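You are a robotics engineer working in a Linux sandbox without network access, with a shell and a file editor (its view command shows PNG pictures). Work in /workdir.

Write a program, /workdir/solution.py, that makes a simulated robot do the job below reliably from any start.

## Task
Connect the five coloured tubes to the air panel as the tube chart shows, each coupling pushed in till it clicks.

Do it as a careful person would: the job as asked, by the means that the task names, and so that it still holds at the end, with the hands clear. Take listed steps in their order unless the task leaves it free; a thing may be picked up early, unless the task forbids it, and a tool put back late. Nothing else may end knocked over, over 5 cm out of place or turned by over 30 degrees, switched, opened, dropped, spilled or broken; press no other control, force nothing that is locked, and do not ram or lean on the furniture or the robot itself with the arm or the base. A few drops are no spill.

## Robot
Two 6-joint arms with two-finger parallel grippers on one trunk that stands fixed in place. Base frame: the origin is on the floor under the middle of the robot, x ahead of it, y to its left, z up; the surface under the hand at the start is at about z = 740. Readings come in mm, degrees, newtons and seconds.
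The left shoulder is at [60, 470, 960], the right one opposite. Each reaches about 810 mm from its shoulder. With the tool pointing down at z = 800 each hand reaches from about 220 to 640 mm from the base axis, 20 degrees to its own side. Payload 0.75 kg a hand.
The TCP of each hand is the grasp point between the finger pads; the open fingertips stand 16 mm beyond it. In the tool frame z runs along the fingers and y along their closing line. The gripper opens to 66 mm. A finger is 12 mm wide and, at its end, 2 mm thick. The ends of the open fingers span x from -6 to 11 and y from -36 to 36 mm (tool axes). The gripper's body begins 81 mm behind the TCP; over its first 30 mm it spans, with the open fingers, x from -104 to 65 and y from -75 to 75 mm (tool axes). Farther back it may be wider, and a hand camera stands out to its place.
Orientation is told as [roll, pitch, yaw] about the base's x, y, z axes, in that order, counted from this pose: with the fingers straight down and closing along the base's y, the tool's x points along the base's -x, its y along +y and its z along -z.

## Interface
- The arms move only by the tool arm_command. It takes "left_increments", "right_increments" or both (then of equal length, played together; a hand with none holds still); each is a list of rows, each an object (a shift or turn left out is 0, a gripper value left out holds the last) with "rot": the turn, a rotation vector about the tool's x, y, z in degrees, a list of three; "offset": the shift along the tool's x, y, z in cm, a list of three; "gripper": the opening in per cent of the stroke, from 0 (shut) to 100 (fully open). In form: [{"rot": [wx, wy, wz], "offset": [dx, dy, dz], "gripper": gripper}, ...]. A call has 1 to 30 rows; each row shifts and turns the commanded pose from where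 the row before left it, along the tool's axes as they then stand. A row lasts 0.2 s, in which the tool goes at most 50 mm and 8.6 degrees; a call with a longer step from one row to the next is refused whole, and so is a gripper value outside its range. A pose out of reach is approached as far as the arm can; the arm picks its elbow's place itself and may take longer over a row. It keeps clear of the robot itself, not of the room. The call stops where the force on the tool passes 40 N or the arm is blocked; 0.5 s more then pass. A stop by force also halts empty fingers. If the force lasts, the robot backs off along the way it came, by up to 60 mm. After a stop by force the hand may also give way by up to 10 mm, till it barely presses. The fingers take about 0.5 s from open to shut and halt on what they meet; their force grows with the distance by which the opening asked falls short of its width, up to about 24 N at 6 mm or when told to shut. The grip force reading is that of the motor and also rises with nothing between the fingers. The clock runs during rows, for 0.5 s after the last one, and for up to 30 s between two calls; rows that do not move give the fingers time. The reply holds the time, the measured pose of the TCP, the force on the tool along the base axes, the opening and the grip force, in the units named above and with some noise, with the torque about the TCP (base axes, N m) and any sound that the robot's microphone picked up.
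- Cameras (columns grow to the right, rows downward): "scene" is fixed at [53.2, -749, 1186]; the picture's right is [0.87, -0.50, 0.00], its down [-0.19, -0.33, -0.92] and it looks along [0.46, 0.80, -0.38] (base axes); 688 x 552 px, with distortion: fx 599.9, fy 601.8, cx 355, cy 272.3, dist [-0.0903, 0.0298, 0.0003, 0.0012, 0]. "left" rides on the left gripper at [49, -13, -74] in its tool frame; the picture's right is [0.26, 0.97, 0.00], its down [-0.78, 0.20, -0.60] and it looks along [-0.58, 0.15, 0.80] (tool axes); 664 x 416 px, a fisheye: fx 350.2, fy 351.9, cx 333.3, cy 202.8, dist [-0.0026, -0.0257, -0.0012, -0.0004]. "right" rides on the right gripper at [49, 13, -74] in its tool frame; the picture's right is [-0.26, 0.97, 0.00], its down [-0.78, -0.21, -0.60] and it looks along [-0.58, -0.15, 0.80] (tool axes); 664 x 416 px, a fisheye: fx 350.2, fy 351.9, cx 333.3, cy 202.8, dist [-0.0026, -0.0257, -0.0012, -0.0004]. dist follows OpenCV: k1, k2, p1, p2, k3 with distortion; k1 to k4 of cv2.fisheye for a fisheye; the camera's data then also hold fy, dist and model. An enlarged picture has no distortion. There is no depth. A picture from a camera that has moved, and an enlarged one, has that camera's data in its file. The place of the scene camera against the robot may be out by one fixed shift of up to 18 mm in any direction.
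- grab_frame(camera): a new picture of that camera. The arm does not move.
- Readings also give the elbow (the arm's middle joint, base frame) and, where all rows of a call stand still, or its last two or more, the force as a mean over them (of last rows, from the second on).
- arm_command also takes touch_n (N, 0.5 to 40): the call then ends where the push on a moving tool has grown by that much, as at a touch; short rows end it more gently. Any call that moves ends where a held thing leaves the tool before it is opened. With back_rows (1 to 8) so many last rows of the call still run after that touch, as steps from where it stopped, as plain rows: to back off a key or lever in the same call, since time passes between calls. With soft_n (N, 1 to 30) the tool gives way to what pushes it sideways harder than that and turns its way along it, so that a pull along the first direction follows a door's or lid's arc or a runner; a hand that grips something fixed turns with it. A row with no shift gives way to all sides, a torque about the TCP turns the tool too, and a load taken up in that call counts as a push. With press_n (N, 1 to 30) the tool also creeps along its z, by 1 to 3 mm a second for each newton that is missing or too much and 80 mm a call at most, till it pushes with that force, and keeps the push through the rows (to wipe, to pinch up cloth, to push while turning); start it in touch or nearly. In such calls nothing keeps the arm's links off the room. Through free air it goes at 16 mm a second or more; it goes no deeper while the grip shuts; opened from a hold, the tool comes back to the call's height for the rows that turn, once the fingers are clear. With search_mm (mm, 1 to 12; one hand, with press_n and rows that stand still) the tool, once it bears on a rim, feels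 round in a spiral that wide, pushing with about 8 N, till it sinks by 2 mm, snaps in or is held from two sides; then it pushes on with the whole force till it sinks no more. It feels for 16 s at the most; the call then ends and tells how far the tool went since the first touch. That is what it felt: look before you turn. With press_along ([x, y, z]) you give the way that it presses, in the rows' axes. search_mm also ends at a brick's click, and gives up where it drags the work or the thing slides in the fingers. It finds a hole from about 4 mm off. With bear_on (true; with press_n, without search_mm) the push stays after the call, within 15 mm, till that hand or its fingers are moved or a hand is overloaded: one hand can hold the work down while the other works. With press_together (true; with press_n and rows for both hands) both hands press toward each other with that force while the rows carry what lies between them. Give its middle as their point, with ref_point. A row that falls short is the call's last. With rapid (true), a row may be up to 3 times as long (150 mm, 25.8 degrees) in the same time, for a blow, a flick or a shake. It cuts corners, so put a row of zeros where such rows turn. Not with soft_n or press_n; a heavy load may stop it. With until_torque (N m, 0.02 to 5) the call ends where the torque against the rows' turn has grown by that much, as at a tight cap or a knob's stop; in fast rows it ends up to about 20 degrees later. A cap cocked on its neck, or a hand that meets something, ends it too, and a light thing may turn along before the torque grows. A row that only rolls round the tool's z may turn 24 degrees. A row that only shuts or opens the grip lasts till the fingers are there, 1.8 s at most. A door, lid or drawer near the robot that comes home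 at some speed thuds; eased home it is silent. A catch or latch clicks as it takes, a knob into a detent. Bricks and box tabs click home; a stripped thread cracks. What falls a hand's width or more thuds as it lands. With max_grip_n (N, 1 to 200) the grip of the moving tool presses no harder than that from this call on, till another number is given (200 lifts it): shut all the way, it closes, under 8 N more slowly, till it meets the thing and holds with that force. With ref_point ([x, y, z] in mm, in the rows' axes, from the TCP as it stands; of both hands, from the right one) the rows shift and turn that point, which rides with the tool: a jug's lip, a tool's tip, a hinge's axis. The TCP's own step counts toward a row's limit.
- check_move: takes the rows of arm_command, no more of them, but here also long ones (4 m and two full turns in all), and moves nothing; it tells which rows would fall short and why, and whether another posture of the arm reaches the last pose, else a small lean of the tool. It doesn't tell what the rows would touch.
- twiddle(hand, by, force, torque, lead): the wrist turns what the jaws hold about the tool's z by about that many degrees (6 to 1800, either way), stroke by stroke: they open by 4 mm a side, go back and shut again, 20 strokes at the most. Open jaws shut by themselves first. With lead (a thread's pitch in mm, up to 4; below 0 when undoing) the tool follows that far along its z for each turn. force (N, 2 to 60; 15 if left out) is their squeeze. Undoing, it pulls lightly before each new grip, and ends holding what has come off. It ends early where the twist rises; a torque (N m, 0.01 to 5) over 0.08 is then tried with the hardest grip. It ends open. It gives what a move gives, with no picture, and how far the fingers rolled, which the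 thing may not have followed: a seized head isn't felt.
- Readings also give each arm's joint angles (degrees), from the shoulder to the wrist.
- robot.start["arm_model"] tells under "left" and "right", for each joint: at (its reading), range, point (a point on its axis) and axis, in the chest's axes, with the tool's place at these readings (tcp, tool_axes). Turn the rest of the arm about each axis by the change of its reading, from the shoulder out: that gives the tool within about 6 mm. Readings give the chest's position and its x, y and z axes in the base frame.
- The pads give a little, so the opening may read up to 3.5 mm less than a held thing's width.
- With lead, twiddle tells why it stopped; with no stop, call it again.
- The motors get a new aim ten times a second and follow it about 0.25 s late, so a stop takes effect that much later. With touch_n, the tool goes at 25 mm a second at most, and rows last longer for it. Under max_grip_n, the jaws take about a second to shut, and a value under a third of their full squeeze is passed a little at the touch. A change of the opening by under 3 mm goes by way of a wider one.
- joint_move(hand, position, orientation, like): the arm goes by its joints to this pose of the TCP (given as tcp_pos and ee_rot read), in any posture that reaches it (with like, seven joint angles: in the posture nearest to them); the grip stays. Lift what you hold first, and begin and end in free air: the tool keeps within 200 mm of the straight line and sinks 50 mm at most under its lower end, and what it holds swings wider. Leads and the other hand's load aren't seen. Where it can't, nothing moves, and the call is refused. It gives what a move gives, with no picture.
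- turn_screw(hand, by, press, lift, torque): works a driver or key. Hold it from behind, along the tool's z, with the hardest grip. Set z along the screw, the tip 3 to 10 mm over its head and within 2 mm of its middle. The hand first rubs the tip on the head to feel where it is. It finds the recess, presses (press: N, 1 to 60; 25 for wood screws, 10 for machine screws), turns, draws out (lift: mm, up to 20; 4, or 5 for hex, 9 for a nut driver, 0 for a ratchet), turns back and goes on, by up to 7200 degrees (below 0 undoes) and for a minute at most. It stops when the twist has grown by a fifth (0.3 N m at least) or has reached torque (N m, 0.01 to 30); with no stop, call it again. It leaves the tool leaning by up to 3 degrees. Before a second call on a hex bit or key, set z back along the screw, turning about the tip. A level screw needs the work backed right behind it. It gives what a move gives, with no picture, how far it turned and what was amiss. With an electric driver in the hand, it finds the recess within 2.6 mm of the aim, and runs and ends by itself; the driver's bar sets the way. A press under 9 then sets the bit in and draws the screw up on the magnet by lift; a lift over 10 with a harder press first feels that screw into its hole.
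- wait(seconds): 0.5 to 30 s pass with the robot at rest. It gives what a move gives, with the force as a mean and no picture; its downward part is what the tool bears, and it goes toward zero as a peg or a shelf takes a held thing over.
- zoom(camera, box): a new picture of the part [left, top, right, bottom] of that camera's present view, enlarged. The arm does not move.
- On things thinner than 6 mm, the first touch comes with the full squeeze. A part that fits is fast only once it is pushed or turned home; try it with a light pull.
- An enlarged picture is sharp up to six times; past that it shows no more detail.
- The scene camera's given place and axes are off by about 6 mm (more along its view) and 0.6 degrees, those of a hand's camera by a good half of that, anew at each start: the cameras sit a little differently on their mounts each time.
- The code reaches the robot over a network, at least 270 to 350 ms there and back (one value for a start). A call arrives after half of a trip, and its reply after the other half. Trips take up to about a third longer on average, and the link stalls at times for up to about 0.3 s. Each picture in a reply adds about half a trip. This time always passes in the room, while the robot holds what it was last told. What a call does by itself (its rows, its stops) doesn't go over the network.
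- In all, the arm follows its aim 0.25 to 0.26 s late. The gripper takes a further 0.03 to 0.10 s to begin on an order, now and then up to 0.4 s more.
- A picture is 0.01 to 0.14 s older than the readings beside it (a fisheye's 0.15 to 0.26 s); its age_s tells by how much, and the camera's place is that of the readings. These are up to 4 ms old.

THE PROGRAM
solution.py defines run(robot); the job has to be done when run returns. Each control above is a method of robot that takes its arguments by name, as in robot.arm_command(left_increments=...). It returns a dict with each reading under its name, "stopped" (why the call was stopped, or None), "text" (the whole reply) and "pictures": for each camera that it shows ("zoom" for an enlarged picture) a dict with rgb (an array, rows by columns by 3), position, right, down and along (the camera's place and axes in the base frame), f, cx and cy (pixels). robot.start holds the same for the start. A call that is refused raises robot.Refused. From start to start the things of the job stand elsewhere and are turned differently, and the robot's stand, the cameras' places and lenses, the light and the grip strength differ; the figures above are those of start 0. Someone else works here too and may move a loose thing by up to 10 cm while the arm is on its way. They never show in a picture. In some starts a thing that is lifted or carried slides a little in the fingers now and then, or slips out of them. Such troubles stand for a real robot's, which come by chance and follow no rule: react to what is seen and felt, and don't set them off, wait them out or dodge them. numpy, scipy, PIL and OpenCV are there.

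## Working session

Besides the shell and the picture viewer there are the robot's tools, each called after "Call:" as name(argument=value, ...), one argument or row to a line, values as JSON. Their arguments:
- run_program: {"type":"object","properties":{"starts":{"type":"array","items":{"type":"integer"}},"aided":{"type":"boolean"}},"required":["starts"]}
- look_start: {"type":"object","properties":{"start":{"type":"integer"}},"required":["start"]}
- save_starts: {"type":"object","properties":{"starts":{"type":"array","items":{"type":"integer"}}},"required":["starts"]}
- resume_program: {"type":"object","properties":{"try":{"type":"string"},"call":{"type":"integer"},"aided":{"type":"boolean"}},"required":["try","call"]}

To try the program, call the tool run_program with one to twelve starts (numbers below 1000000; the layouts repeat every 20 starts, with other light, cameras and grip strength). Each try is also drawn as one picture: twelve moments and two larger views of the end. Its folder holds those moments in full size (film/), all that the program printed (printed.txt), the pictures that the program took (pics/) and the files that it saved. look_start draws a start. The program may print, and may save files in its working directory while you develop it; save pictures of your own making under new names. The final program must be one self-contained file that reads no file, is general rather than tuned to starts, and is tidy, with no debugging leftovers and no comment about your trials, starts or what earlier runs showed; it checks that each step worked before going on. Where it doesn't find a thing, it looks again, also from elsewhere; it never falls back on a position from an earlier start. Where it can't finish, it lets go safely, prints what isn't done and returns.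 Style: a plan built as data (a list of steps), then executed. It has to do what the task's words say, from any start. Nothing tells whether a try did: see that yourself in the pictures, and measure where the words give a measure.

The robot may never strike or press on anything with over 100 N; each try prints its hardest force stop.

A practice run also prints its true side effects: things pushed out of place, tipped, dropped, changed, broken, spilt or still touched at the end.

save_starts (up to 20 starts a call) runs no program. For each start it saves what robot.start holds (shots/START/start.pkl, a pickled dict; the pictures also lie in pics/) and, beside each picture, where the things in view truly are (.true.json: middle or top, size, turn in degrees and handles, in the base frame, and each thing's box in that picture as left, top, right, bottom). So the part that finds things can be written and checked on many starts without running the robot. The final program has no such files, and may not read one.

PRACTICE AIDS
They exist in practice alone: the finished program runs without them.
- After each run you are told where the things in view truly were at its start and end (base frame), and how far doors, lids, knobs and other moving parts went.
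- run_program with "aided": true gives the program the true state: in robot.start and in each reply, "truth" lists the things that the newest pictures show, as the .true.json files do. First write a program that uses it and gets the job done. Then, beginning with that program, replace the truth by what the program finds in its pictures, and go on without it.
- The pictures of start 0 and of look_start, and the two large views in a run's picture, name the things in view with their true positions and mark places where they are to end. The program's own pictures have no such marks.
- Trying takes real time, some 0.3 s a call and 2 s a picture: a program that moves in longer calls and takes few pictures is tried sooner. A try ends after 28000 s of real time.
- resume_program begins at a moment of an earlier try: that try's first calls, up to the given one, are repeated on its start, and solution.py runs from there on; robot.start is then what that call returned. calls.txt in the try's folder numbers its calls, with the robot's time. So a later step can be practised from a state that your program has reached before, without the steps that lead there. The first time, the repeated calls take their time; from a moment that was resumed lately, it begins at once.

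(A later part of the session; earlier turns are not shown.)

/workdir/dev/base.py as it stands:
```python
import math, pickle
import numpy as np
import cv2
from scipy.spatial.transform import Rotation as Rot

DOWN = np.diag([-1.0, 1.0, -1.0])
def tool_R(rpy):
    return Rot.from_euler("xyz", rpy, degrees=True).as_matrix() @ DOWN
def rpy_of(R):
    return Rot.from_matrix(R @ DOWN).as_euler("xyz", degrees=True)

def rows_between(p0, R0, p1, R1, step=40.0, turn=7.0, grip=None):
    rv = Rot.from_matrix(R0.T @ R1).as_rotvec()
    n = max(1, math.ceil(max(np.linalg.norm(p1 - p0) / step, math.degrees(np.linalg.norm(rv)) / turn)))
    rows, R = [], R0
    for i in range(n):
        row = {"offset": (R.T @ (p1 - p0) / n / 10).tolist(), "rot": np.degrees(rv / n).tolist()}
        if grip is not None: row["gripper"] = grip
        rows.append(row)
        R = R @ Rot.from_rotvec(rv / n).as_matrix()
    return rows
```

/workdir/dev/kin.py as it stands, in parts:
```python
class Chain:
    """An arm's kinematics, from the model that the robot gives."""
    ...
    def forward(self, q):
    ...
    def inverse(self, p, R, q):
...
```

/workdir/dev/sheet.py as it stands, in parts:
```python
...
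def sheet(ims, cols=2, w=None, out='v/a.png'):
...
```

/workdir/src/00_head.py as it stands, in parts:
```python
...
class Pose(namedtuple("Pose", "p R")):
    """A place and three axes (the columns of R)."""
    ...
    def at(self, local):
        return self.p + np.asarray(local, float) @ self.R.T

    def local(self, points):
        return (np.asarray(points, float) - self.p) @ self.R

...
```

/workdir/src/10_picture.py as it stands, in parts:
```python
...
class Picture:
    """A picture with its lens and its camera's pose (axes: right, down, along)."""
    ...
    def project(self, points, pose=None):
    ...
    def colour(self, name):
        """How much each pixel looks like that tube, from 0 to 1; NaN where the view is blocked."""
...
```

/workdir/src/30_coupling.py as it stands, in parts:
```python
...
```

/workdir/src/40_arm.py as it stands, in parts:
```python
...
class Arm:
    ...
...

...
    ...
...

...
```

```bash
    grid = np.stack(np.meshgrid(np.arange(350, 800, cell), np.arange(-700, 700, cell), [TABLE_Z], indexing="ij"), -1)[:, :, 0]
    half, rim, best = BORDERS[0], round((BORDERS[0] + 60) / cell), (-np.inf, None)
    for yaw in np.radians(np.arange(-18, 18.1, 1.5)):
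        floor = grid @ turn(Z * yaw).T
        top = np.nan_to_num(sample(grey, picture.project(floor + Z * PANEL_HEIGHT)))
        strip = band(top, NAME_STRIP[0] + 1, NAME_STRIP[1] - 1, 0)
        dark = ramp(np.minimum(band(top, 0, 24, 0), band(top, 49, 56, 0)) - strip, 0, 0.35)
        gap = ramp(strip - np.maximum(band(strip, 4, 10, 1), band(strip, -10, -4, 1)), 0, 0.3)
        front = band(np.nan_to_num(sample(yellow, picture.project(floor + Z * PORT_HEIGHT))), -10, 10, 0)
        ring = ramp(band(front, -10, 10, 1) - np.maximum(band(front, 15, 35, 1), band(front, -35, -15, 1)), 0, 0.06)
        gap, ring = cv2.dilate(gap, np.ones((1, 3))), cv2.dilate(ring, np.ones((3, 3)))
        score = 10 * band(dark, -half, half, 1) - band(dark, half + 5, half + 60, 1) - band(dark, -half - 60, -half - 5, 1)
        score += sum(beside(gap, y) for y in BORDERS[1:-1])
        score += sum(beside(ring, port_place(i)[1]) * (1 if 0 <= i < len(PORTS) else -1) for i in range(-1, len(PORTS) + 1))
        score, floor = score[:-25, rim:-rim], floor[:-25, rim:-rim]
        at = np.unravel_index(score.argmax(), score.shape)
        if score[at] > best[0]:
            best = (float(score[at]), Pose(floor[at], turn(Z * yaw)))
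    return best


def spot_rings(picture, panel, reach):
    """Rings within reach of their expected places: where they are on the panel and in the picture."""
    k = np.arange(-15, 16)
    radius = np.hypot(*np.meshgrid(k, k))
    template = ((radius > RING_INNER) & (radius < RING_OUTER)).astype(np.float32)
    side, up = np.meshgrid(*[np.arange(-reach - 15, reach + 16)] * 2)
    yellow, found = picture.yellowness(), []
    for port in range(len(PORTS)):
        centre = panel.at(port_place(port))
        sight = unit(centre - picture.pose.p)
        if sight @ panel.R[:, 0] > 0.5 and sight @ picture.pose.R[:, 2] > 0.55:
            pixels = picture.project(panel.at(port_place(port) + side[..., None] * Y + up[..., None] * Z))
            patch = np.nan_to_num(sample(yellow, pixels))
            match = cv2.matchTemplate(patch, template, cv2.TM_CCOEFF_NORMED)
            match *= cv2.matchTemplate(patch, template, cv2.TM_CCOEFF) > 5
            v, u = np.unravel_index(match.argmax(), match.shape)
            if match[v, u] > 0.65:
                found.append((centre, pixels[v + 15, u + 15]))
    return found


def fix_on_panel(picture, panel, pivot, shift, tilt, reach=0):
    """The camera's pose as the panel's marks give it, or None. shift and tilt: how far it may be off."""
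    start, x = picture.pose, np.zeros(6)
    sigma = np.repeat([shift, math.radians(tilt)], 3)

    def settle(x, points, targets, across, noise, weight=1.0, softs=(8, 4, 2, 2)):
        def misses(x):
            return ((picture.project(points, start.moved(x, pivot)) - targets) * across).sum(1) / noise
        result = fit(misses, x, sigma, weight, softs)
        picture.pose = start.moved(result[0], pivot)
        return result

    try:
        for span in (reach, min(reach, 12)) if reach else ():
            rings = spot_rings(picture, panel, span)
            if rings:
                points, targets = (np.repeat(column, 2, axis=0) for column in zip(*rings))
                across = np.tile(np.eye(2), (len(rings), 1))
                x = settle(x, points, targets, across, 0.7 * picture.scale(points), softs=(1e3, 20, 8, 4, 2))[0]
        points, normals, faces, kinds = panel.at(MARKS[0]), MARKS[1] @ panel.R.T, MARKS[2] @ panel.R.T, MARKS[3]
        keep = picture.shows(points) & ((unit(picture.pose.p - points) * faces).sum(1) > 0.3)
        if keep.sum() < 15:
            return None
        points, normals, faces, kinds = points[keep], normals[keep], faces[keep], kinds[keep]
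        image = np.dstack([picture.grey(), picture.yellowness()])
        image[picture.hidden] = np.nan
        for span in (3.0, 2.5, 2.0, 1.5, 1.0, 1.0):
            profiles, uv, across, step, weight = cross_sections(picture, image, points, np.cross(normals, faces), normals)
            grey, light = profiles[..., 0], np.exp(profiles[..., 0])
            response = np.choose(kinds[:, None], [
                fall(profiles[..., 1]) / 0.045,
                (np.minimum(grey[:, :-8], grey[:, 8:]) - grey[:, 4:-4]) / 0.12,
                -fall(light) / (0.25 * np.nan_to_num(light).max(1, keepdims=True) + 1)])
            scale = picture.scale(points)
            where, height = nearest_edges(response, step, span * scale * np.where(kinds == LINE, 0.7, 1))
            use = height > 0.5
            if use.sum() < 15:
                return None
            targets = uv + across * (where * step)[:, None]
            noise = span * np.maximum(0.2 * scale, 0.45)
            x, information, r = settle(x, points[use], targets[use], across[use], noise[use], weight[use])
        good = np.abs(r) < 2
        if good.mean() < 0.75:
            return None
        border = (kinds != RING) & (np.abs(normals @ panel.R[:, 1]) > 0.9)
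        counts = [int(mask[use][good].sum()) for mask in (kinds >= 0, kinds == RING, border)]
        return Fix(picture.pose, start.moved(x, pivot).at(start.local(pivot)), information, *counts)
    finally:
        picture.pose = start

EOF
cat > src/30_coupling.py <<'EOF'

# ---------------------------------------------------------------- the couplings

Coupling = namedtuple("Coupling", "place axis score")


def spots(lengthwise, sideways):
    return np.array([(s, t) for s in lengthwise for t in sideways], float)


# Where a coupling shows its colour and where it doesn't: (spots, radius there, coloured, weight).
PATTERN = [(spots((-11, -7, -3, 1, 5, 8), (-5.5, 0, 5.5)), BODY_RADIUS, True, 3.0),
           (spots((-21.5, -19.5), (-1.5, 0, 1.5)), 4.4, False, 1.5),
           (spots((-27, -30, -33), (0,)), 3.0, True, 1.5),
           (spots((19, 22, 27), (-1.5, 1.5)), 4.0, False, 1.5),
           (spots((-10, -3, 4, 9), (-11, 11)), 0.0, False, 1.5),
           (spots((-31, -25, 21, 26), (-7.5, 7.5)), 0.0, False, 1.0)]


def likeness(picture, image, places, axes):
    """How well couplings at these places, pointing along these axes, match the colour image: -1 to 1."""
    sight = picture.pose.p - places
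    near = unit(sight - axes * (sight * axes).sum(1, keepdims=True))
    side = np.cross(axes, near)
    total = 0.0
    for at, radius, coloured, weight in PATTERN:
        rise = np.sqrt(np.maximum(radius ** 2 - at[:, 1:] ** 2, 0))
        points = places[:, None] + axes[:, None] * at[:, :1] + side[:, None] * at[:, 1:] + near[:, None] * rise
        agreement = np.nan_to_num(2 * sample(image, picture.project(points)) - 1).mean(1)
        total = total + weight * (agreement if coloured else -agreement)
    return total / sum(group[3] for group in PATTERN)


def shows_colour(eye, targets):
    """Whether the rays from the eye to the targets (a coupling's frame) first meet a coloured part."""
    depths = np.arange(-50, 50, 0.2)[:, None]
    points = targets[:, None] + unit(targets - eye)[:, None] * depths
    s, r = points[..., 0], np.hypot(points[..., 1], points[..., 2])
    hit = np.zeros(s.shape, int)
    for s0, r0, s1, r1, coloured in PROFILE:
        hit[(s >= s0) & (s < s1) & (r < r0 + (r1 - r0) * (s - s0) / (s1 - s0))] = 1 + coloured
    return hit[np.arange(len(hit)), (hit > 0).argmax(1)] == 2


def outline(eye):
    """The edges of a coupling's colour as seen from the eye: points, tangents, normals out of the colour."""
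    facing, points, tangents = math.atan2(eye[2], eye[1]), [], []
    for s, radius in ((-24.5, 3.0), (-24.5, 4.1), (-16.5, 4.75), (-16.5, 5.85), (-13.3, BODY_RADIUS), (11.2, 7.8)):
        for angle in facing + np.linspace(0, 2 * np.pi, round(5 * radius), endpoint=False):
            out = Y * math.cos(angle) + Z * math.sin(angle)
            points.append(X * s + radius * out)
            tangents.append(np.cross(X, out))
    for s0, r0, s1, r1, _ in [(-31.0, 3.0, -24.5, 3.0, True)] + PROFILE[1:4]:
        slope = (r1 - r0) / (s1 - s0)
        cosine = (r0 + slope * (eye[0] - s0)) / math.hypot(eye[1], eye[2])
        for angle in facing + math.acos(cosine) * np.array([-1, 1]) if abs(cosine) < 1 else ():
            out = Y * math.cos(angle) + Z * math.sin(angle)
            for s in np.arange(s0 + 1, s1 - 0.5, 1.3):
                points.append(X * s + (r0 + slope * (s - s0)) * out)
                tangents.append(unit(X + slope * out))
    points, tangents = np.array(points), np.array(tangents)
    normals = unit(np.cross(tangents, points - eye))
    inside, outside = (shows_colour(eye, points + side * 0.2 * normals) for side in (-1, 1))
    edge = inside != outside
    return points[edge], tangents[edge], (normals * np.where(inside, 1, -1)[:, None])[edge]


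def refine_coupling(picture, image, guess, expected, sigma):
    """Fit a coupling's outline to the colour image, from a guess and with a prior about the expected pose.

    sigma: the prior's spread along the expected pose's x, y, z and about its y and z.
    Gives the pose (x toward the nose) and the share of the outline that was found."""
    def posed(x):
        return expected @ Pose(x[:3], turn([0, x[3], x[4]]))

    axis = guess.R[:, 0] @ expected.R
    swing = unit(np.cross(X, axis)) * math.acos(min(1, axis[0]))
    x, found = np.r_[expected.local(guess.p), swing[1:]], 0.0
    for count, span in enumerate((3.0, 2.5, 2.0, 1.5, 1.0, 0.7, 0.7)):
        pose = posed(x)
        if count % 3 == 0:
            points, tangents, normals = outline(pose.local(picture.pose.p))
        profiles, uv, across, step, weight = cross_sections(picture, image, pose.at(points), tangents @ pose.R.T, normals @ pose.R.T)
        scale = picture.scale(pose.at(points))
        where, height = nearest_edges(fall(profiles), step, span * scale)
        use = height > 0.15
        if use.sum() < 12:
            return guess, 0.0
        targets, noise = uv + across * (where * step)[:, None], span * np.maximum(0.25 * scale, 0.6)

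        def misses(x):
            return ((picture.project(posed(x).at(points[use])) - targets[use]) * across[use]).sum(1) / noise[use]

        x, _, r = fit(misses, x, sigma, (weight * ramp(height, 0, 0.4))[use], (4, 2, 1.5))
        found = (np.abs(r) < 2).sum() / len(points)
    return posed(x), found


def table_grid(panel, cell):
    """Points of the table in front of and beside the panel, at the height of a lying coupling's axis."""
    x, y = np.meshgrid(np.arange(-380, 120, cell), np.arange(-640, 640, cell), indexing="ij")
    return panel.at(np.stack([x, y, np.full(x.shape, 8.0)], -1))


def spot_couplings(picture, colour, panel):
    """The couplings of that colour that lie on the table in this picture, the likeliest first."""
    image, cell = picture.colour(colour), 2.0
    grid = table_grid(panel, cell)
    sight = unit(picture.pose.p - grid)
    seen = picture.shows(grid) & (sight[..., 2] > 0.35) & (picture.scale(grid) > 0.55)
    disc = cv2.getStructuringElement(cv2.MORPH_ELLIPSE, (7, 7)).astype(np.float32)
    top = np.nan_to_num(sample(image, picture.project(grid))) * seen
    mass = cv2.filter2D(top, -1, disc / disc.sum())
    blob = mass - 0.9 * cv2.blur(top, (21, 21))
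    peaks = np.argwhere((blob == cv2.dilate(blob, np.ones((7, 7)))) & (mass > 0.6) & (blob > 0.25))
    steps = np.array([(s, t, angle) for s in np.arange(-7.5, 12.6, 2.5) for t in (-3, 0, 3)
                      for angle in np.radians(np.arange(0, 360, 10))])
    axes = np.c_[np.cos(steps[:, 2]), np.sin(steps[:, 2]), np.zeros(len(steps))]
    shifts = axes * steps[:, :1] + np.cross(Z, axes) * steps[:, 1:2]
    found = []
    for i, j in sorted(peaks, key=lambda at: -blob[tuple(at)])[:12]:
        scores = likeness(picture, image, grid[i, j] + shifts, axes)
        best = scores.argmax()
        if scores[best] > 0.4:
            guess = along(grid[i, j] + shifts[best], axes[best])
            pose, _ = refine_coupling(picture, image, guess, guess, (5, 5, 1.0, 0.05, 0.2))
            score = likeness(picture, image, pose.p[None], pose.R[None, :, 0])[0]
            found.append(Coupling(pose.p, pose.R[:, 0], score) if score > scores[best] - 0.1
                         else Coupling(guess.p, axes[best], scores[best]))
    distinct = []
    for coupling in sorted(found, key=lambda c: -c.score):
        if all(np.linalg.norm(coupling.place - other.place) > 14 for other in distinct):
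            distinct.append(coupling)
    return distinct

EOF
cat > src/40_arm.py <<'EOF'

# ---------------------------------------------------------------- the arms

class Chain:
    """An arm's kinematics, from the model that the robot gives."""

    def __init__(self, start, hand):
        model = start["arm_model"][hand]
        chest = Pose(np.array(start["chest position"], float), np.array(start["chest axes"], float).T)
        self.joints = [i for i, axis in enumerate(model["axis"]) if np.linalg.norm(axis) > 0.5]
        self.zero = np.radians(model["at"])[self.joints]
        self.limits = np.radians(model["range"])[self.joints].T
        self.points = chest.at(model["point"])[self.joints]
        self.axes = unit(np.array(model["axis"], float)[self.joints] @ chest.R.T)
        self.tool = chest @ Pose(np.array(model["tcp"], float), Rotation.from_matrix(np.array(model["tool_axes"]).T).as_matrix())
        self.shoulder, elbow, wrist = self.points[[1, 2, 4]]
        self.upper, self.fore, self.hand = np.linalg.norm([elbow - self.shoulder, wrist - elbow, self.tool.p - wrist], axis=1)

    def forward(self, q):
        """The tool's pose and Jacobian."""
        R, t, points, axes = np.eye(3), np.zeros(3), [], []
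        for point, axis, angle in zip(self.points, self.axes, q - self.zero):
            points.append(R @ point + t)
            axes.append(R @ axis)
            R = R @ turn(axis * angle)
            t = points[-1] - R @ point
        tool = Pose(t, R) @ self.tool
        return tool, np.vstack([np.cross(axes, tool.p - np.array(points)).T, np.transpose(axes)])

    def inverse(self, pose, q):
        """The joint angles, near q, that come closest to the pose."""
        lever = np.repeat([1.0, 200.0], 3)
        for _ in range(40):
            tool, J = self.forward(q)
            miss = np.r_[pose.p - tool.p, turn_of(pose.R @ tool.R.T)] * lever
            if np.abs(miss).max() < 0.02:
                break
            J = J * lever[:, None]
            step = np.linalg.solve(J.T @ J + 25 * np.eye(6), J.T @ miss)
            q = np.clip(q + step * min(1, 0.3 / np.abs(step).max()), *self.limits)
        return q

    def strain(self, pose):
        """0 for an easy pose, growing as the elbow or the wrist gets straight; infinite out of reach."""
        wrist = pose.p - self.hand * pose.R[:, 2]
        span = np.linalg.norm(wrist - self.shoulder)
        spare = self.upper + self.fore - span
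        if spare < 12 or span < 230:
            return np.inf
        out = (wrist - self.shoulder) / span
        angle = math.acos((self.upper ** 2 + span ** 2 - self.fore ** 2) / (2 * self.upper * span))
        elbow = self.shoulder + self.upper * (out * math.cos(angle) + unit(Z - out * out[2]) * math.sin(angle))
        forearm = unit(wrist - elbow)
        bend = math.degrees(math.acos(min(1, forearm @ pose.R[:, 2])))
        if bend > 118 or np.cross(forearm, pose.R[:, 2]) @ np.cross(Z, out) < 0.17:
            return np.inf
        return float(2 * ramp(spare, 45, 12) ** 2 + 2 * ramp(bend, 30, 10) ** 2)


class Arm:
    """Moves one hand to true poses: it allows for the joints' offsets and for their friction."""

    # Spread of the unknowns: joint offsets, sag of shoulder and elbow, shift and turn of the camera.
    SPREAD = np.r_[np.radians([1, 1, 1, 3, 3, 3, 0.3, 0.3]), 3, 3, 3, np.radians([0.4, 0.4, 0.4])]

    def __init__(self, robot, hand):
        self.robot, self.hand, self.side = robot, hand, SIDES[hand]
        self.chain = Chain(robot.start, hand)
        self.mount = self.chain.tool.inverse() @ Picture(robot.start["pictures"][hand]).pose
        self.errors = np.zeros(len(self.SPREAD))
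        self.band = np.radians([0.25, 0.8, 0.5, 0.5, 0.4, 0.35])
        self.play = np.zeros(6)
        self.fingers = None
        self.take(robot.start)

    def take(self, reply):
        self.reply = reply
        angles = Rotation.from_euler("xyz", reply[self.hand + "_ee_rot"], degrees=True)
        pose = Pose(np.array(reply[self.hand + "_tcp_pos"], float), angles.as_matrix() @ DOWN)
        self.q = self.chain.inverse(pose, np.radians(reply[self.hand + "_joint angles"])[self.chain.joints])
        self.width = reply[self.hand + "_grip_width"]

    def offsets(self, q, errors):
        levers = self.chain.forward(q)[1][2, 1:3] / 300
        return errors[:6] + np.r_[0, errors[6:8] * levers, 0, 0, 0]

    def tool_at(self, q, errors):
        return self.chain.forward(q + self.offsets(q, errors))[0]

    def lens(self, errors):
        """The camera's pose in the tool's frame."""
        return self.mount.moved(errors[8:], self.mount.p)

    @property
    def pose(self):
        return self.tool_at(self.q, self.errors)

    def command(self, rows, **options):
        reply = self.robot.arm_command(**{self.hand + "_increments": rows}, **options)
        self.take(reply)
        return reply

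    def go(self, *targets, step=30.0, opening=None, **options):
        """Move through the targets on straight lines. Gives the reply."""
        for target in targets:
            start = self.pose
            count = max(np.linalg.norm(target.p - start.p) / step, np.linalg.norm(turn_of(target.R @ start.R.T)) / 0.085)
            poses = [start.toward(target, (k + 1) / math.ceil(count + 1e-6)) for k in range(math.ceil(count + 1e-6))]
            for first in range(0, len(poses), 28):
                reply = self.follow(poses[first:first + 28], opening, options)
                if reply["stopped"]:
                    return reply
        return reply

    def follow(self, poses, opening, options):
        """One call through these poses. A joint is led by its friction band, the way that it moves."""
        first, q, stuck, play, rows = self.q, self.q, self.q, self.play, []
        last = self.chain.forward(q + play * self.band)[0]
        for pose in poses:
            offsets = self.offsets(q, self.errors)
            q = self.chain.inverse(pose, q + offsets) - offsets
            moves = np.abs(q - stuck) > np.radians(0.06)
            play, stuck = np.where(moves, np.sign(q - stuck), play), np.where(moves, q, stuck)
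            aim = self.chain.forward(q + play * self.band)[0]
            parts = math.ceil(max(np.linalg.norm(aim.p - last.p) / 49, np.linalg.norm(turn_of(last.R.T @ aim.R)) / 0.148, 0.1))
            for part in range(parts):
                goal = last.toward(aim, 1 / (parts - part))
                change, last = last.inverse() @ goal, goal
                rows.append({"offset": (change.p / 10).tolist(), "rot": np.degrees(turn_of(change.R)).tolist()})
        if opening is not None:
            rows[0]["gripper"] = 100 * opening / STROKE
        reply = self.command(rows[:30], **options)
        turned = (self.play * play < -0.9) & (np.abs(q - first) > np.radians(2)) & (np.abs(q - self.q) < np.radians(1))
        if not reply["stopped"] and not options:
            self.band = np.clip(self.band + 0.2 * turned * play * (q - self.q), np.radians(0.1), np.radians(1.3))
        self.play = play
        return reply

    def grip(self, opening):
        return self.command([{"gripper": 100 * opening / STROKE}])

    def look(self, at=None, span=0.0):
        """A picture from this hand with its camera's true pose; enlarged to span mm round a point, if given."""
        if at is None:
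            data = self.robot.grab_frame(camera=self.hand)["pictures"][self.hand]
        else:
            whole = Picture(self.robot.start["pictures"][self.hand])
            whole.pose = self.pose @ self.lens(self.errors)
            half = min(span / 2 * whole.scale(at), whole.size[1] / 2 - 1)
            middle = np.clip(whole.project(at), half, whole.size - 1 - half)
            box = [round(v) for v in (*(middle - half), *(middle + half))]
            data = self.robot.zoom(camera=self.hand, box=box)["pictures"]["zoom"]
        picture = Picture(data)
        picture.q = self.chain.inverse(picture.pose @ self.mount.inverse(), self.q)
        picture.tool = self.tool_at(picture.q, self.errors)
        picture.pose = picture.tool @ self.lens(self.errors)
        return picture


class Calibration:
    """The panel's pose and the arms' errors, fitted together to all camera fixes on the panel."""

    SPREAD = np.array([15, 15, 1.5, math.radians(2)])
    SCATTER = np.diag(np.repeat([0.3, math.radians(0.1)], 3) ** 2)

    def __init__(self, arms, panel):
        self.arms, self.first, self.panel, self.fixes = arms, panel, panel, []
        self.x = np.zeros(len(self.SPREAD) + len(arms) * len(Arm.SPREAD))

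    def split(self, x):
        panel = self.first.moved(np.r_[x[:3], 0, 0, x[3]], self.first.p)
        return panel, dict(zip(self.arms, np.split(x[4:], len(self.arms))))

    def add(self, arm, q, fix):
        whiten = np.linalg.cholesky(np.linalg.inv(np.linalg.inv(fix.information) + self.SCATTER)).T
        self.fixes.append((arm, q, self.panel.inverse() @ fix.pose, fix.pose.local(fix.pivot), whiten))

    def misses(self, x):
        panel, errors = self.split(x)
        rows = []
        for arm, q, seen, pivot, whiten in self.fixes:
            model, seen = arm.tool_at(q, errors[arm]) @ arm.lens(errors[arm]), panel @ seen
            rows.append(whiten @ np.r_[model.at(pivot) - seen.at(pivot), turn_of(model.R @ seen.R.T)])
        return np.concatenate(rows)

    def solve(self, softs=(30, 6, 3)):
        """Fit anew; gives how badly each fix agrees."""
        spread = np.r_[self.SPREAD, np.tile(Arm.SPREAD, len(self.arms))]
        self.x, _, misses = fit(self.misses, self.x, spread, softs=softs)
        self.panel, errors = self.split(self.x)
        for arm in self.arms:
            arm.errors = errors[arm]
        return np.sqrt((misses.reshape(-1, 6) ** 2).mean(1))

EOF
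cat > dev/rec.py <<'EOF'

import pickle, time, traceback
DBG = open("dbg.txt", "w")
np.set_printoptions(precision=1, suppress=True, linewidth=220)
NOTES = []
def dbg(*a):
    print(f"[{REC.n if REC else 0}]", *[f"{v:.2f}" if isinstance(v, (float, np.floating)) else v for v in a], file=DBG, flush=True)
def note(tag, picture=None, **kw):
    d = dict(tag=tag, n=REC.n, truth=REC.truth, **kw)
    if picture is not None:
        d.update(data={**picture.data, "rgb": cv2.imencode(".png", np.asarray(picture.data["rgb"]))[1]}, pose=tuple(picture.pose), hidden=np.packbits(picture.hidden),
                 tool=tuple(picture.tool) if hasattr(picture, "tool") else None, call=picture.call)
    NOTES.append(d)
REC = None
class Recorder:
    def __init__(self, robot):
        global REC
        REC = self; self.robot = robot; self.start = robot.start; self.Refused = robot.Refused; self.n = 0; self.truth = robot.start.get("truth"); self.t0 = time.time()
    def __getattr__(self, name):
        f = getattr(self.robot, name)
        def call(**kw):
            r = f(**kw); self.n += 1
            if r.get("truth"): self.truth = r["truth"]
            extra = [l for l in r["text"].split("\n") if not l.startswith(("left", "right", "chest", "t:", "taken")) and "of its own" not in l]
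            if extra: dbg("   TEXT", extra)
            return r
        return call
def truth(colour):
    out = []
    for t in REC.truth or []:
        if t["name"] == colour + " coupling":
            a, b = np.radians(t["yaw"] + 90), np.radians(t["tilt"]); d = np.array([np.cos(a) * np.sin(b), np.sin(a) * np.sin(b), np.cos(b)])
            out.append((np.array(t["centre"]), d))
    return out
_init = Picture.__init__
def _keep(self, data):
    _init(self, data); self.data = data; self.call = REC.n if REC else 0
Picture.__init__ = _keep
def finish():
    dbg("real time", time.time() - REC.t0, "cpu", time.process_time())
    pickle.dump(NOTES, open("notes.pkl", "wb"))
EOF
cat > dev/exp1.py <<'EOF'

def calibrate(robot):
    arms = [Arm(robot, h) for h in SIDES]
    score, panel = spot_panel(Picture(robot.start["pictures"]["scene"]))
    dbg("panel", score, panel.p)
    cal = Calibration(arms, panel)
    for arm in arms: arm.go(Pose(np.array([330, arm.side * 400, 1000.]), tool_axes(0)))
    for arm in arms:
        s = arm.side
        for k, (back, y, z, lean, roll, yaw) in enumerate([(130, 190, 130, 12, 0, 0), (90, 240, 90, 5, -12, -25), (75, 150, 75, 25, 5, 20), (70, 70, 80, 30, 22, -10), (140, 30, 100, 20, 5, 25), (150, 120, 70, 15, 15, -25)]):
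            p = cal.panel.at([-back, 0, z]); p[1] = s * y + 0.5 * cal.panel.p[1]
            R = turn(Z * math.radians(-s * yaw)) @ tool_axes(lean, -s * roll)
            while not np.isfinite(arm.chain.strain(Pose(p, R))) and abs(p[1]) < 400:
                if np.linalg.norm(p - 200 * R[:, 2] - arm.chain.shoulder) > 500: p[1] += s * 10
                else: lean -= 3; R = turn(Z * math.radians(-s * yaw)) @ tool_axes(lean, -s * roll)
            arm.go(Pose(p, R)); e = arm.pose.p - p
            pic = arm.look()
            fix = fix_on_panel(pic, cal.panel, pic.tool.p, *((12, 3, 26) if k == 0 else (5, 2, 12)))
            note("cal", pic, panel=tuple(cal.panel))
            if fix:
                d = fix.pivot - pic.tool.p
                cal.add(arm, pic.q, fix); m = cal.solve()
                dbg(arm.hand, "ctl", e, "fix", d, np.degrees(turn_of(fix.pose.R @ pic.pose.R.T)), fix[3:], m.max(), np.degrees(arm.band))
            else: dbg(arm.hand, "no fix")
        dbg(np.degrees(arm.errors[:8]), arm.errors[8:11], cal.panel.p)
        arm.go(Pose(np.array([330, arm.side * 400, 1000.]), tool_axes(0)))
    return arms, cal

def connect(arm, cal, colour, which, port, lean, roll, push):
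    c, d = sorted(truth(colour), key=lambda t: -t[0][1])[which]
    d = unit(d * [1, 1, 0]) * np.sign(d[0])
    frame = along(c, d); R = frame.R @ tool_axes(lean)
    depth = (16 * math.cos(math.radians(lean)) + 5 * math.sin(math.radians(lean)) - 8) / math.cos(math.radians(lean))
    grasp = Pose(c - 3 * d - depth * R[:, 2], R)
    pre = grasp.shifted(-65 * R[:, 2])
    arm.go(pre.shifted(Z * 30), pre, opening=66)
    pic = arm.look(); note("pre", pic, colour=colour, panel=tuple(cal.panel))
    for k in spot_couplings(pic, colour, cal.panel): dbg("  spot", k.place - c, math.degrees(heading(k.axis) - heading(d)), k.score)
    pic = arm.look(c, 90); note("prezoom", pic, colour=colour, panel=tuple(cal.panel))
    arm.go(grasp.shifted(-14 * R[:, 2]), opening=34, step=15); dbg("  near", arm.pose.p - (grasp.p - 14 * R[:, 2]))
    arm.go(grasp.shifted(-3 * Z), step=5); dbg("  down", arm.pose.p - grasp.p, arm.reply[arm.hand + "_contact_force"])
    arm.grip(0); dbg("  width", arm.width)
    held = arm.pose.inverse() @ frame; held = Pose(held.p * [1, 0, 1], held.R)
    arm.go(arm.pose.shifted(Z * 55 - 10 * d))
    panel = cal.panel
    def goal(gap, held, up=0.0):
        want = panel @ Pose(port_place(port) + [-gap - TIP, 0, up], np.eye(3))
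        R = panel.R @ tool_axes(math.degrees(math.atan2(held.R[2, 0], -held.R[0, 0])), roll)
        return Pose(want.p - R @ held.p, R)
    arm.go(goal(55, held, 25), goal(50, held), goal(25, held), step=20)
    def measure(held):
        pic = arm.look(arm.pose.at(held.at([0, 0, 0])), 75)
        exp = pic.tool @ held
        pose, found = refine_coupling(pic, pic.colour(colour), exp, exp, (4, 1.5, 3, 0.15, 0.02))
        t = min(truth(colour), key=lambda t: np.linalg.norm(t[0] - exp.p))
        new = pic.tool.inverse() @ pose
        note("held", pic, colour=colour, held=tuple(held), panel=tuple(cal.panel), port=port)
        dbg("  held", new.p, "vs exp", new.p - held.p, "pitch", math.degrees(math.asin(pose.R[2, 0])), math.degrees(math.asin(t[1][2])), "err", pose.p - t[0], found)
        pic = arm.look(panel.at(port_place(port)), 90); note("port", pic, colour=colour, panel=tuple(cal.panel), port=port)
        fix = fix_on_panel(pic, panel, panel.at(port_place(port)), 1.5, 0.3)
        dbg("  port", (fix.pivot - panel.at(port_place(port)), fix[3:]) if fix else None)
        return new
    held = measure(held)
    for gap in (14, 7, 1):
        arm.go(goal(gap, held), step=4)
        dbg("  gap", gap, panel.local((arm.pose @ held).at(X * TIP)) - port_place(port), arm.reply[arm.hand + "_contact_force"])
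    push(arm, goal, held, lambda: (panel.local((arm.pose @ held).at(X * TIP)) - port_place(port), arm.reply[arm.hand + "_contact_force"], [panel.local(t[0]) + X * TIP - port_place(port) for t in truth(colour) if np.linalg.norm(panel.local(t[0]) - port_place(port)) < 35]))
    arm.grip(30)
    arm.go(arm.pose.shifted(-50 * arm.pose.R[:, 2]), step=15)
    arm.go(arm.pose.shifted(30 * Z), opening=66)
    pic = arm.look(); note("after", pic, colour=colour, panel=tuple(cal.panel))
    dbg("  after", [(panel.local(c), math.degrees(heading(d))) for c, d in truth(colour)])

def push_steps(arm, goal, held, state):
    arm.go(goal(-5, held), step=2); dbg("   push", *state())
    for k in range(9):
        r = arm.command([{"offset": (arm.pose.R.T @ X * 0.15).tolist()}] * 2); dbg("   push", *state())
        if "click" in r["text"] or r["stopped"]: break
    arm.play[:] = 0

def run(robot):
    robot = Recorder(robot)
    try:
        arms, cal = calibrate(robot)
        connect(arms[0], cal, "blue", 0, 0, 20, 0, push_steps)
        connect(arms[0], cal, "blue", 1, 2, 28, -10, push_steps)
    finally:
        finish()
EOF
cat src/[0-4]*.py dev/rec.py dev/exp1.py > solution.py; python3 -c "import solution"
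```

```text
(no output)
```

Call:
run_program(
  starts=[0],
  aided=true,
)

```text
start 0: the program ran to its end; ended at 132 s after 88 calls; force stops 1, the hardest at 40 N; side effects: none; picture: runs/008_start0/film.png
truly, at the start (base frame, mm): blue tube middle [387.0, 95.0, 744.0]; blue coupling middle [491.0, 128.0, 748.0], turned -94.0 degrees; blue coupling middle [485.0, 48.0, 748.0], turned -94.0 degrees; yellow tube middle [300.0, -130.0, 745.0]; yellow coupling middle [383.0, -56.0, 748.0], turned -70.0 degrees; yellow coupling middle [409.0, -136.0, 749.0], turned -72.0 degrees; green tube middle [402.0, 328.0, 744.0]; green coupling middle [509.0, 308.0, 748.0], turned -122.0 degrees; green coupling middle [466.0, 240.0, 748.0], turned -122.0 degrees; red tube middle [333.0, -274.0, 744.0]; red coupling middle [440.0, -295.0, 748.0], turned -123.0 degrees; red coupling middle [397.0, -362.0, 748.0], turned -123.0 degrees; black tube middle [394.0, -121.0, 744.0]; black coupling middle [497.0, -86.0, 748.0], turned -93.0 degrees; black coupling middle [494.0, -166.0, 748.0], turned -93.0 degrees
truly, at the end (base frame, mm): blue tube middle [425.0, 114.0, 754.0]; blue coupling middle [518.0, 166.0, 748.0], turned -84.0 degrees; blue coupling middle [532.0, 86.0, 778.0], turned -89.0 degrees; yellow tube middle [300.0, -130.0, 745.0]; yellow coupling middle [383.0, -56.0, 748.0], turned -70.0 degrees; yellow coupling middle [409.0, -136.0, 749.0], turned -72.0 degrees; green tube middle [402.0, 328.0, 744.0]; green coupling middle [509.0, 308.0, 748.0], turned -122.0 degrees; green coupling middle [466.0, 240.0, 748.0], turned -122.0 degrees; red tube middle [333.0, -274.0, 744.0]; red coupling middle [440.0, -295.0,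 748.0], turned -123.0 degrees; red coupling middle [397.0, -362.0, 748.0], turned -123.0 degrees; black tube middle [394.0, -121.0, 744.0]; black coupling middle [497.0, -86.0, 748.0], turned -93.0 degrees; black coupling middle [494.0, -166.0, 748.0], turned -93.0 degrees; tube chart middle [806.0, -18.0, 903.0], turned -96.0 degrees
```

```bash
cd /workdir; cat $(ls -d runs/* | tail -1)/dbg.txt | cut -c1-230
```

```text
[0] panel 17.72 [537.5 -60.  740. ]
[4] left ctl [ 1.8  0.6 -5.1] fix [-9.8 -6.9 -7. ] [-2.2  1.5 -0.8] (282, 99, 57) 0.04 [0.2 0.8 0.4 0.3 0.4 0.3]
[6] left ctl [-1.3  3.  -1.1] fix [ 1.  -2.9  4.8] [2.3 1.4 1.4] (16, 1, 6) 3.27 [0.2 0.8 0.4 0.3 0.4 0.3]
[8] left ctl [ 1.1 -1.4  1.5] fix [5.3 4.  1.3] [ 0.9 -1.5  0.8] (252, 109, 57) 3.72 [0.2 0.8 0.4 0.3 0.3 0.4]
[10] left ctl [-0.1  1.7 -0.5] fix [-2.6  2.5 -2.4] [ 0.1  0.4 -0.3] (357, 199, 64) 3.82 [0.2 0.8 0.4 0.4 0.3 0.5]
[12] left ctl [-0.7  0.5 -1. ] fix [ 0.7 -1.  -0.2] [-0.2 -0.3 -0.1] (380, 198, 46) 4.43 [0.2 0.8 0.4 0.4 0.3 0.5]
[14] left ctl [ 2.1 -0.7  1.1] fix [-1.8 -0.7  0.2] [-0.2  0.4 -0.1] (272, 166, 31) 6.23 [0.2 0.8 0.5 0.4 0.4 0.5]
[14] [ 0.  -0.3  0.4  3.7 -1.2 -3.2  0.1 -0.2] [-3.1  1.9  5.4] [540.1 -60.1 741.2]
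[17] right ctl [-2.   0.7 -3.2] fix [-8.  -2.3  1.6] [ 1.1 -1.4 -3.5] (337, 116, 75) 6.38 [0.2 0.7 0.5 0.5 0.4 0.3]
[19] right ctl [ 0.9 -2.5 -0.8] fix [-0.6 -2.6 -0.8] [-0.2 -0.2 -0. ] (157, 40, 46) 6.40 [0.1 0.7 0.5 0.5 0.3 0.3]
[21] right ctl [-1.9  1.2 -0.6] fix [-0.2  1.1  1.6] [-0.   0.4 -0.1] (231, 131, 28) 6.40 [0.1 0.7 0.5 0.4 0.3 0.3]
[23] right ctl [ 1.  -0.5  0.8] fix [ 0.  -0.1  0.1] [-0.   0.1 -0.1] (420, 217, 68) 6.44 [0.1 0.7 0.5 0.2 0.3 0.2]
[25] right ctl [ 0.7 -0.5 -0.6] fix [-0.7  0.2  0.9] [0.1 0.2 0. ] (413, 195, 64) 6.67 [0.1 0.7 0.5 0.2 0.3 0.2]
[27] right ctl [-0.2  1.1  0.2] fix [0.6 0.6 1. ] [0.1 0.3 0.1] (339, 201, 48) 6.69 [0.1 0.7 0.5 0.1 0.3 0.1]
[27] [ 0.7  0.  -0.  -1.  -1.   3.8  0.1  0. ] [-4.5  1.   1.6] [551.4 -49.2 741. ]
[31]   spot [ 1.1  0.2 -0.6] 0.19 1.00
[31]   spot [ -5.7 -78.6   1.4] -0.68 1.00
[33]   near [ 2.  -0.7  1.5]
[34]   down [ 0.  -0.9  1.6] [-9.1, 6.2, 9.3]
[35]    TEXT ['stops so far: 1, the hardest at 40 N', 'stopped in row 1 (left hand): the force on the tool passed its limit at 40 N (the readings are from after the stop); the commanded pose is now the measured one']
[35]   width 14.80
[36]    TEXT ['stops so far: 1, the hardest at 40 N']
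[37]    TEXT ['stops so far: 1, the hardest at 40 N']
[38]    TEXT ['stops so far: 1, the hardest at 40 N']
[39]    TEXT ['stops so far: 1, the hardest at 40 N']
[40]   held [-0.4  0.  11.3] vs exp [0. 0. 0.] pitch -0.44 0.00 err [ 7.2 69.6 30.4] 0.00
[41]   port (array([-1. ,  0.5, -1.1]), (67, 40, 10))
[42]    TEXT ['stops so far: 1, the hardest at 40 N']
[42]   gap 14 [-14.6   0.1  -0.8] [-3.8, 3.0, 0.8]
[43]    TEXT ['stops so far: 1, the hardest at 40 N']
[43]   gap 7 [-7.5 -1.4 -0.2] [-3.6, 2.5, 0.7]
[44]    TEXT ['stops so far: 1, the hardest at 40 N']
[44]   gap 1 [-0.4  0.7  0.9] [-4.2, 2.8, 1.4]
[45]    TEXT ['stops so far: 1, the hardest at 40 N']
[45]    push [ 5.1 -0.1  0.4] [-4.3, 3.0, 1.4] []
[46]    TEXT ['stops so far: 1, the hardest at 40 N']
[46]    push [ 7.2 -0.4 -0.3] [-4.1, 2.0, 0.6] []
[47]    TEXT ['stops so far: 1, the hardest at 40 N']
[47]    push [10.6 -0.4 -0.2] [-3.8, 1.9, -0.3] []
[48]    TEXT ['stops so far: 1, the hardest at 40 N']
[48]    push [13.2 -0.9 -0.2] [-3.9, 2.3, 0.6] []
[49]    TEXT ['stops so far: 1, the hardest at 40 N']
[49]    push [16.2 -0.4  0.2] [-3.5, 2.9, 1.4] []
[50]    TEXT ['stops so far: 1, the hardest at 40 N']
[50]    push [20.  -0.2  0.1] [-4.6, 3.5, 0.8] []
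[51]    TEXT ['stops so far: 1, the hardest at 40 N']
[51]    push [22.1 -0.8 -0.1] [-4.4, 4.0, 0.8] []
[52]    TEXT ['stops so far: 1, the hardest at 40 N']
[52]    push [22.3 -1.  -0.1] [-9.7, 5.2, 3.6] []
[53]    TEXT ['stops so far: 1, the hardest at 40 N']
[53]    push [22.5 -1.4 -0.5] [-16.5, 9.6, 9.3] []
[54]    TEXT ['stops so far: 1, the hardest at 40 N']
[54]    push [23.  -1.8 -0.5] [-21.0, 11.3, 11.7] []
[55]    TEXT ['stops so far: 1, the hardest at 40 N']
[56]    TEXT ['stops so far: 1, the hardest at 40 N']
[57]    TEXT ['stops so far: 1, the hardest at 40 N']
[58]   after [(array([-58.5, 178.5,   7. ]), -3.0000000000000004), (array([-65.9,  97.6,   7. ]), -4.0)]
[59]    TEXT ['stops so far: 1, the hardest at 40 N']
[60]    TEXT ['stops so far: 1, the hardest at 40 N']
[61]   spot [ 2.7  0.  -0.6] 0.30 1.00
[61]   spot [ 8.8 81.8 -0.2] 1.30 1.00
[61]   spot [-37.2  75.6   1.3] 182.99 0.52
[63]    TEXT ['stops so far: 1, the hardest at 40 N']
[63]   near [ 0.5 -1.6  0.3]
[64]    TEXT ['stops so far: 1, the hardest at 40 N']
[64]   down [-1.5 -3.2  1.8] [-8.7, 8.7, 11.2]
[65]    TEXT ['stops so far: 1, the hardest at 40 N']
[65]   width 14.80
[66]    TEXT ['stops so far: 1, the hardest at 40 N']
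[67]    TEXT ['stops so far: 1, the hardest at 40 N']
[68]    TEXT ['stops so far: 1, the hardest at 40 N']
[69]    TEXT ['stops so far: 1, the hardest at 40 N']
[70]   held [-2.6  0.  10.7] vs exp [-2.   0.  -1.5] pitch -3.18 2.00 err [-1.1  0.3  1.6] 0.63
[71]   port (array([-0.3,  0.3, -0.7]), (48, 30, 7))
[72]    TEXT ['stops so far: 1, the hardest at 40 N']
[72]   gap 14 [-12.9  -1.7   0.7] [-2.4, 3.5, 2.0]
[73]    TEXT ['stops so far: 1, the hardest at 40 N']
[73]   gap 7 [-8.4  1.7 -0.8] [-3.1, 3.0, 1.0]
[74]    TEXT ['stops so far: 1, the hardest at 40 N']
[74]   gap 1 [-1.3 -0.1 -0.5] [-4.4, 3.5, 1.6]
[75]    TEXT ['stops so far: 1, the hardest at 40 N']
[75]    push [ 2.1 -1.1  0.2] [-6.5, 5.2, 2.9] [array([ 3.8, -1.2, -1. ])]
[76]    TEXT ['stops so far: 1, the hardest at 40 N']
[76]    push [ 3.8 -1.3 -1.4] [-8.7, 7.2, 2.7] [array([ 4.8, -1.2, -2. ])]
[77]    TEXT ['stops so far: 1, the hardest at 40 N']
[77]    push [ 5.1 -2.  -2.6] [-12.0, 9.3, 3.3] [array([ 5.8, -2.2, -3. ])]
[78]    TEXT ['stops so far: 1, the hardest at 40 N']
[78]    push [ 5.6 -2.7 -4.2] [-15.3, 11.3, 5.8] [array([ 5.8, -2.2, -4. ])]
[79]    TEXT ['stops so far: 1, the hardest at 40 N']
[79]    push [ 6.2 -2.7 -5.3] [-16.9, 12.0, 6.2] [array([ 6.8, -2.2, -5. ])]
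[80]    TEXT ['stops so far: 1, the hardest at 40 N']
[80]    push [ 6.5 -2.9 -6.2] [-19.5, 14.6, 8.5] [array([ 6.8, -2.2, -5. ])]
[81]    TEXT ['stops so far: 1, the hardest at 40 N']
[81]    push [ 7.2 -3.4 -7.1] [-23.0, 15.9, 7.7] [array([ 6.8, -3.2, -6. ])]
[82]    TEXT ['stops so far: 1, the hardest at 40 N']
[82]    push [ 8.4 -3.6 -8.5] [-24.0, 16.9, 9.0] [array([ 7.8, -3.2, -6. ])]
[83]    TEXT ['stops so far: 1, the hardest at 40 N']
[83]    push [10.4 -4.  -9.6] [-25.7, 17.6, 8.0] [array([ 7.8, -3.2, -6. ])]
[84]    TEXT ['stops so far: 1, the hardest at 40 N']
[84]    push [ 12.6  -3.9 -10.1] [-25.6, 16.9, 8.1] [array([ 7.8, -3.2, -6. ])]
[85]    TEXT ['stops so far: 1, the hardest at 40 N']
[86]    TEXT ['stops so far: 1, the hardest at 40 N']
[87]    TEXT ['stops so far: 1, the hardest at 40 N']
[88]   after [(array([-32.3, 215.4,   7. ]), 6.000000000000001), (array([-18.7, 135.3,  37. ]), 0.9999999999999998)]
[88] real time 88.72 cpu 5.48
```

```bash
cd /workdir; cat > dev/t11.py <<'EOF'
exec(open('dev/base.py').read()); exec(open('dev/kin.py').read())
import re
np.set_printoptions(precision=2,suppress=True,linewidth=200)
for s in (0,2,15):
  S=pickle.load(open(f'shots/{s}/start.pkl','rb'))
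  L=[(t,r) for t,r in pickle.load(open(f'runs/007_start{s}/log.pkl','rb')) if 't' in r]
  lines=[l for l in open(f'runs/007_start{s}/printed.txt') if 'cmd=' in l]
  for hand in ('left','right'):
    C=Chain(S,hand); A=[];T=[]
    for (t,r),l in zip(L,lines):
        m=re.search(r'cmd=\[(.*?)\] \[(.*?)\]',l); p=np.array(m[1].split(),float); R=tool_R(np.array(m[2].split(),float))
        if np.linalg.norm(p-r[hand+'_tcp_pos'])>20: continue
        q=np.radians(r[hand+'_joint angles'])[C.used]; J=C.forward(q)[2]
        qr=C.inverse(np.array(r[hand+'_tcp_pos']),tool_R(r[hand+'_ee_rot']),q); qc=C.inverse(p,R,q)
        if qr is None or qc is None or abs(q[4])<0.35: continue
        w=np.r_[r[hand+'_contact_force'],np.array(r[hand+'_wrist_torque'])*1000]
        A.append(qc-qr); T.append(-J.T@w/1000)
    A,T=np.array(A),np.array(T)
    k=[np.polyfit(A[:,j],T[:,j],1) for j in range(6)]
    print(s,hand,len(A),'kp Nm/rad',np.array(k)[:,0],'corr',np.array([np.corrcoef(A[:,j],T[:,j])[0,1] for j in range(6)]),'tau std',T.std(0))
EOF
python3 dev/t11.py
cat > dev/off.py <<'EOF'
import glob,sys,pickle
sys.path.insert(0,'/workdir/dev'); from sheet import sheet
for _f in sorted(glob.glob('/workdir/src/[0-4]*.py')): exec(open(_f).read())
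np.set_printoptions(precision=1,suppress=True,linewidth=220)
def notes(run): return pickle.load(open(f'/workdir/runs/{run}/notes.pkl','rb'))
def load(n):
    d=dict(n['data']); d['rgb']=cv2.imdecode(d['rgb'],1); p=Picture(d); p.raw=d['rgb']; p.pose=Pose(*n['pose'])
    p.hidden=np.unpackbits(n['hidden'])[:p.hidden.size].reshape(p.hidden.shape).astype(bool)
    if n.get('tool'): p.tool=Pose(*n['tool'])
    return p
def bgr(p,gain=1.0): return np.clip(p.raw[...,::-1]*gain,0,255).astype(np.uint8).copy()
def draw(im,p,pose,col=(0,255,0)):
    for uv in p.project(pose.at(outline(pose.local(p.pose.p))[0])): cv2.circle(im,tuple(uv.round().astype(int)),1,col,-1)
def true_of(n,colour):
    out=[]
    for t in n['truth'] or []:
        if t['name']==colour+' coupling':
            a,b=np.radians(t['yaw']+90),np.radians(t['tilt']); out.append((np.array(t['centre']),np.array([np.cos(a)*np.sin(b),np.sin(a)*np.sin(b),np.cos(b)])))
    return out
EOF
python3 - <<'EOF'
exec(open('/workdir/dev/off.py').read())
N=notes('008_start0'); ims=[]
print([n['tag'] for n in N])
for i in (1,-5,-4,-3,-2,-1):
    n=N[i]; p=load(n); im=bgr(p,1.3)
    if n['tag']=='held':
        exp=p.tool@Pose(*n['held']); pose,f=refine_coupling(p,p.colour('blue'),exp,exp,(4,1.5,3,.15,.02)); draw(im,p,pose)
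    ims.append(im)
sheet([ims[0],ims[1],ims[5],ims[2],ims[3],ims[4]],3,560,'/workdir/v/a.png')
EOF
```

```text
0 left 30 kp Nm/rad [-33.73   5.8   72.75  -4.12 -40.56   0.83] corr [-0.17  0.2   0.65 -0.4  -0.3   0.19] tau std [0.32 0.4  1.24 0.08 0.89 0.03]
0 right 30 kp Nm/rad [45.53 15.96 78.01  1.63 -0.79 -0.76] corr [ 0.32  0.43  0.7   0.2  -0.01 -0.21] tau std [0.26 0.4  1.01 0.07 0.62 0.03]
2 left 30 kp Nm/rad [  9.97   4.55 100.56  -3.95 -70.01  -1.71] corr [ 0.1   0.2   0.9  -0.29 -0.55 -0.36] tau std [0.25 0.34 1.25 0.1  0.87 0.03]
2 right 30 kp Nm/rad [-21.94  11.64 104.13   1.28   9.5   -0.17] corr [-0.24  0.36  0.73  0.11  0.05 -0.04] tau std [0.27 0.38 1.08 0.09 0.67 0.03]
15 left 26 kp Nm/rad [-31.56   5.42  68.21  -3.88 -33.83  -0.21] corr [-0.3   0.16  0.68 -0.16 -0.27 -0.04] tau std [0.31 0.49 1.18 0.12 0.82 0.03]
15 right 30 kp Nm/rad [ 1.49  6.97 86.97 -4.44 13.52  0.34] corr [ 0.02  0.25  0.86 -0.33  0.13  0.1 ] tau std [0.37 0.39 1.1  0.12 0.68 0.03]
['cal', 'cal', 'cal', 'cal', 'cal', 'cal', 'cal', 'cal', 'cal', 'cal', 'cal', 'cal', 'pre', 'prezoom', 'held', 'port', 'after', 'pre', 'prezoom', 'held', 'port', 'after']
```

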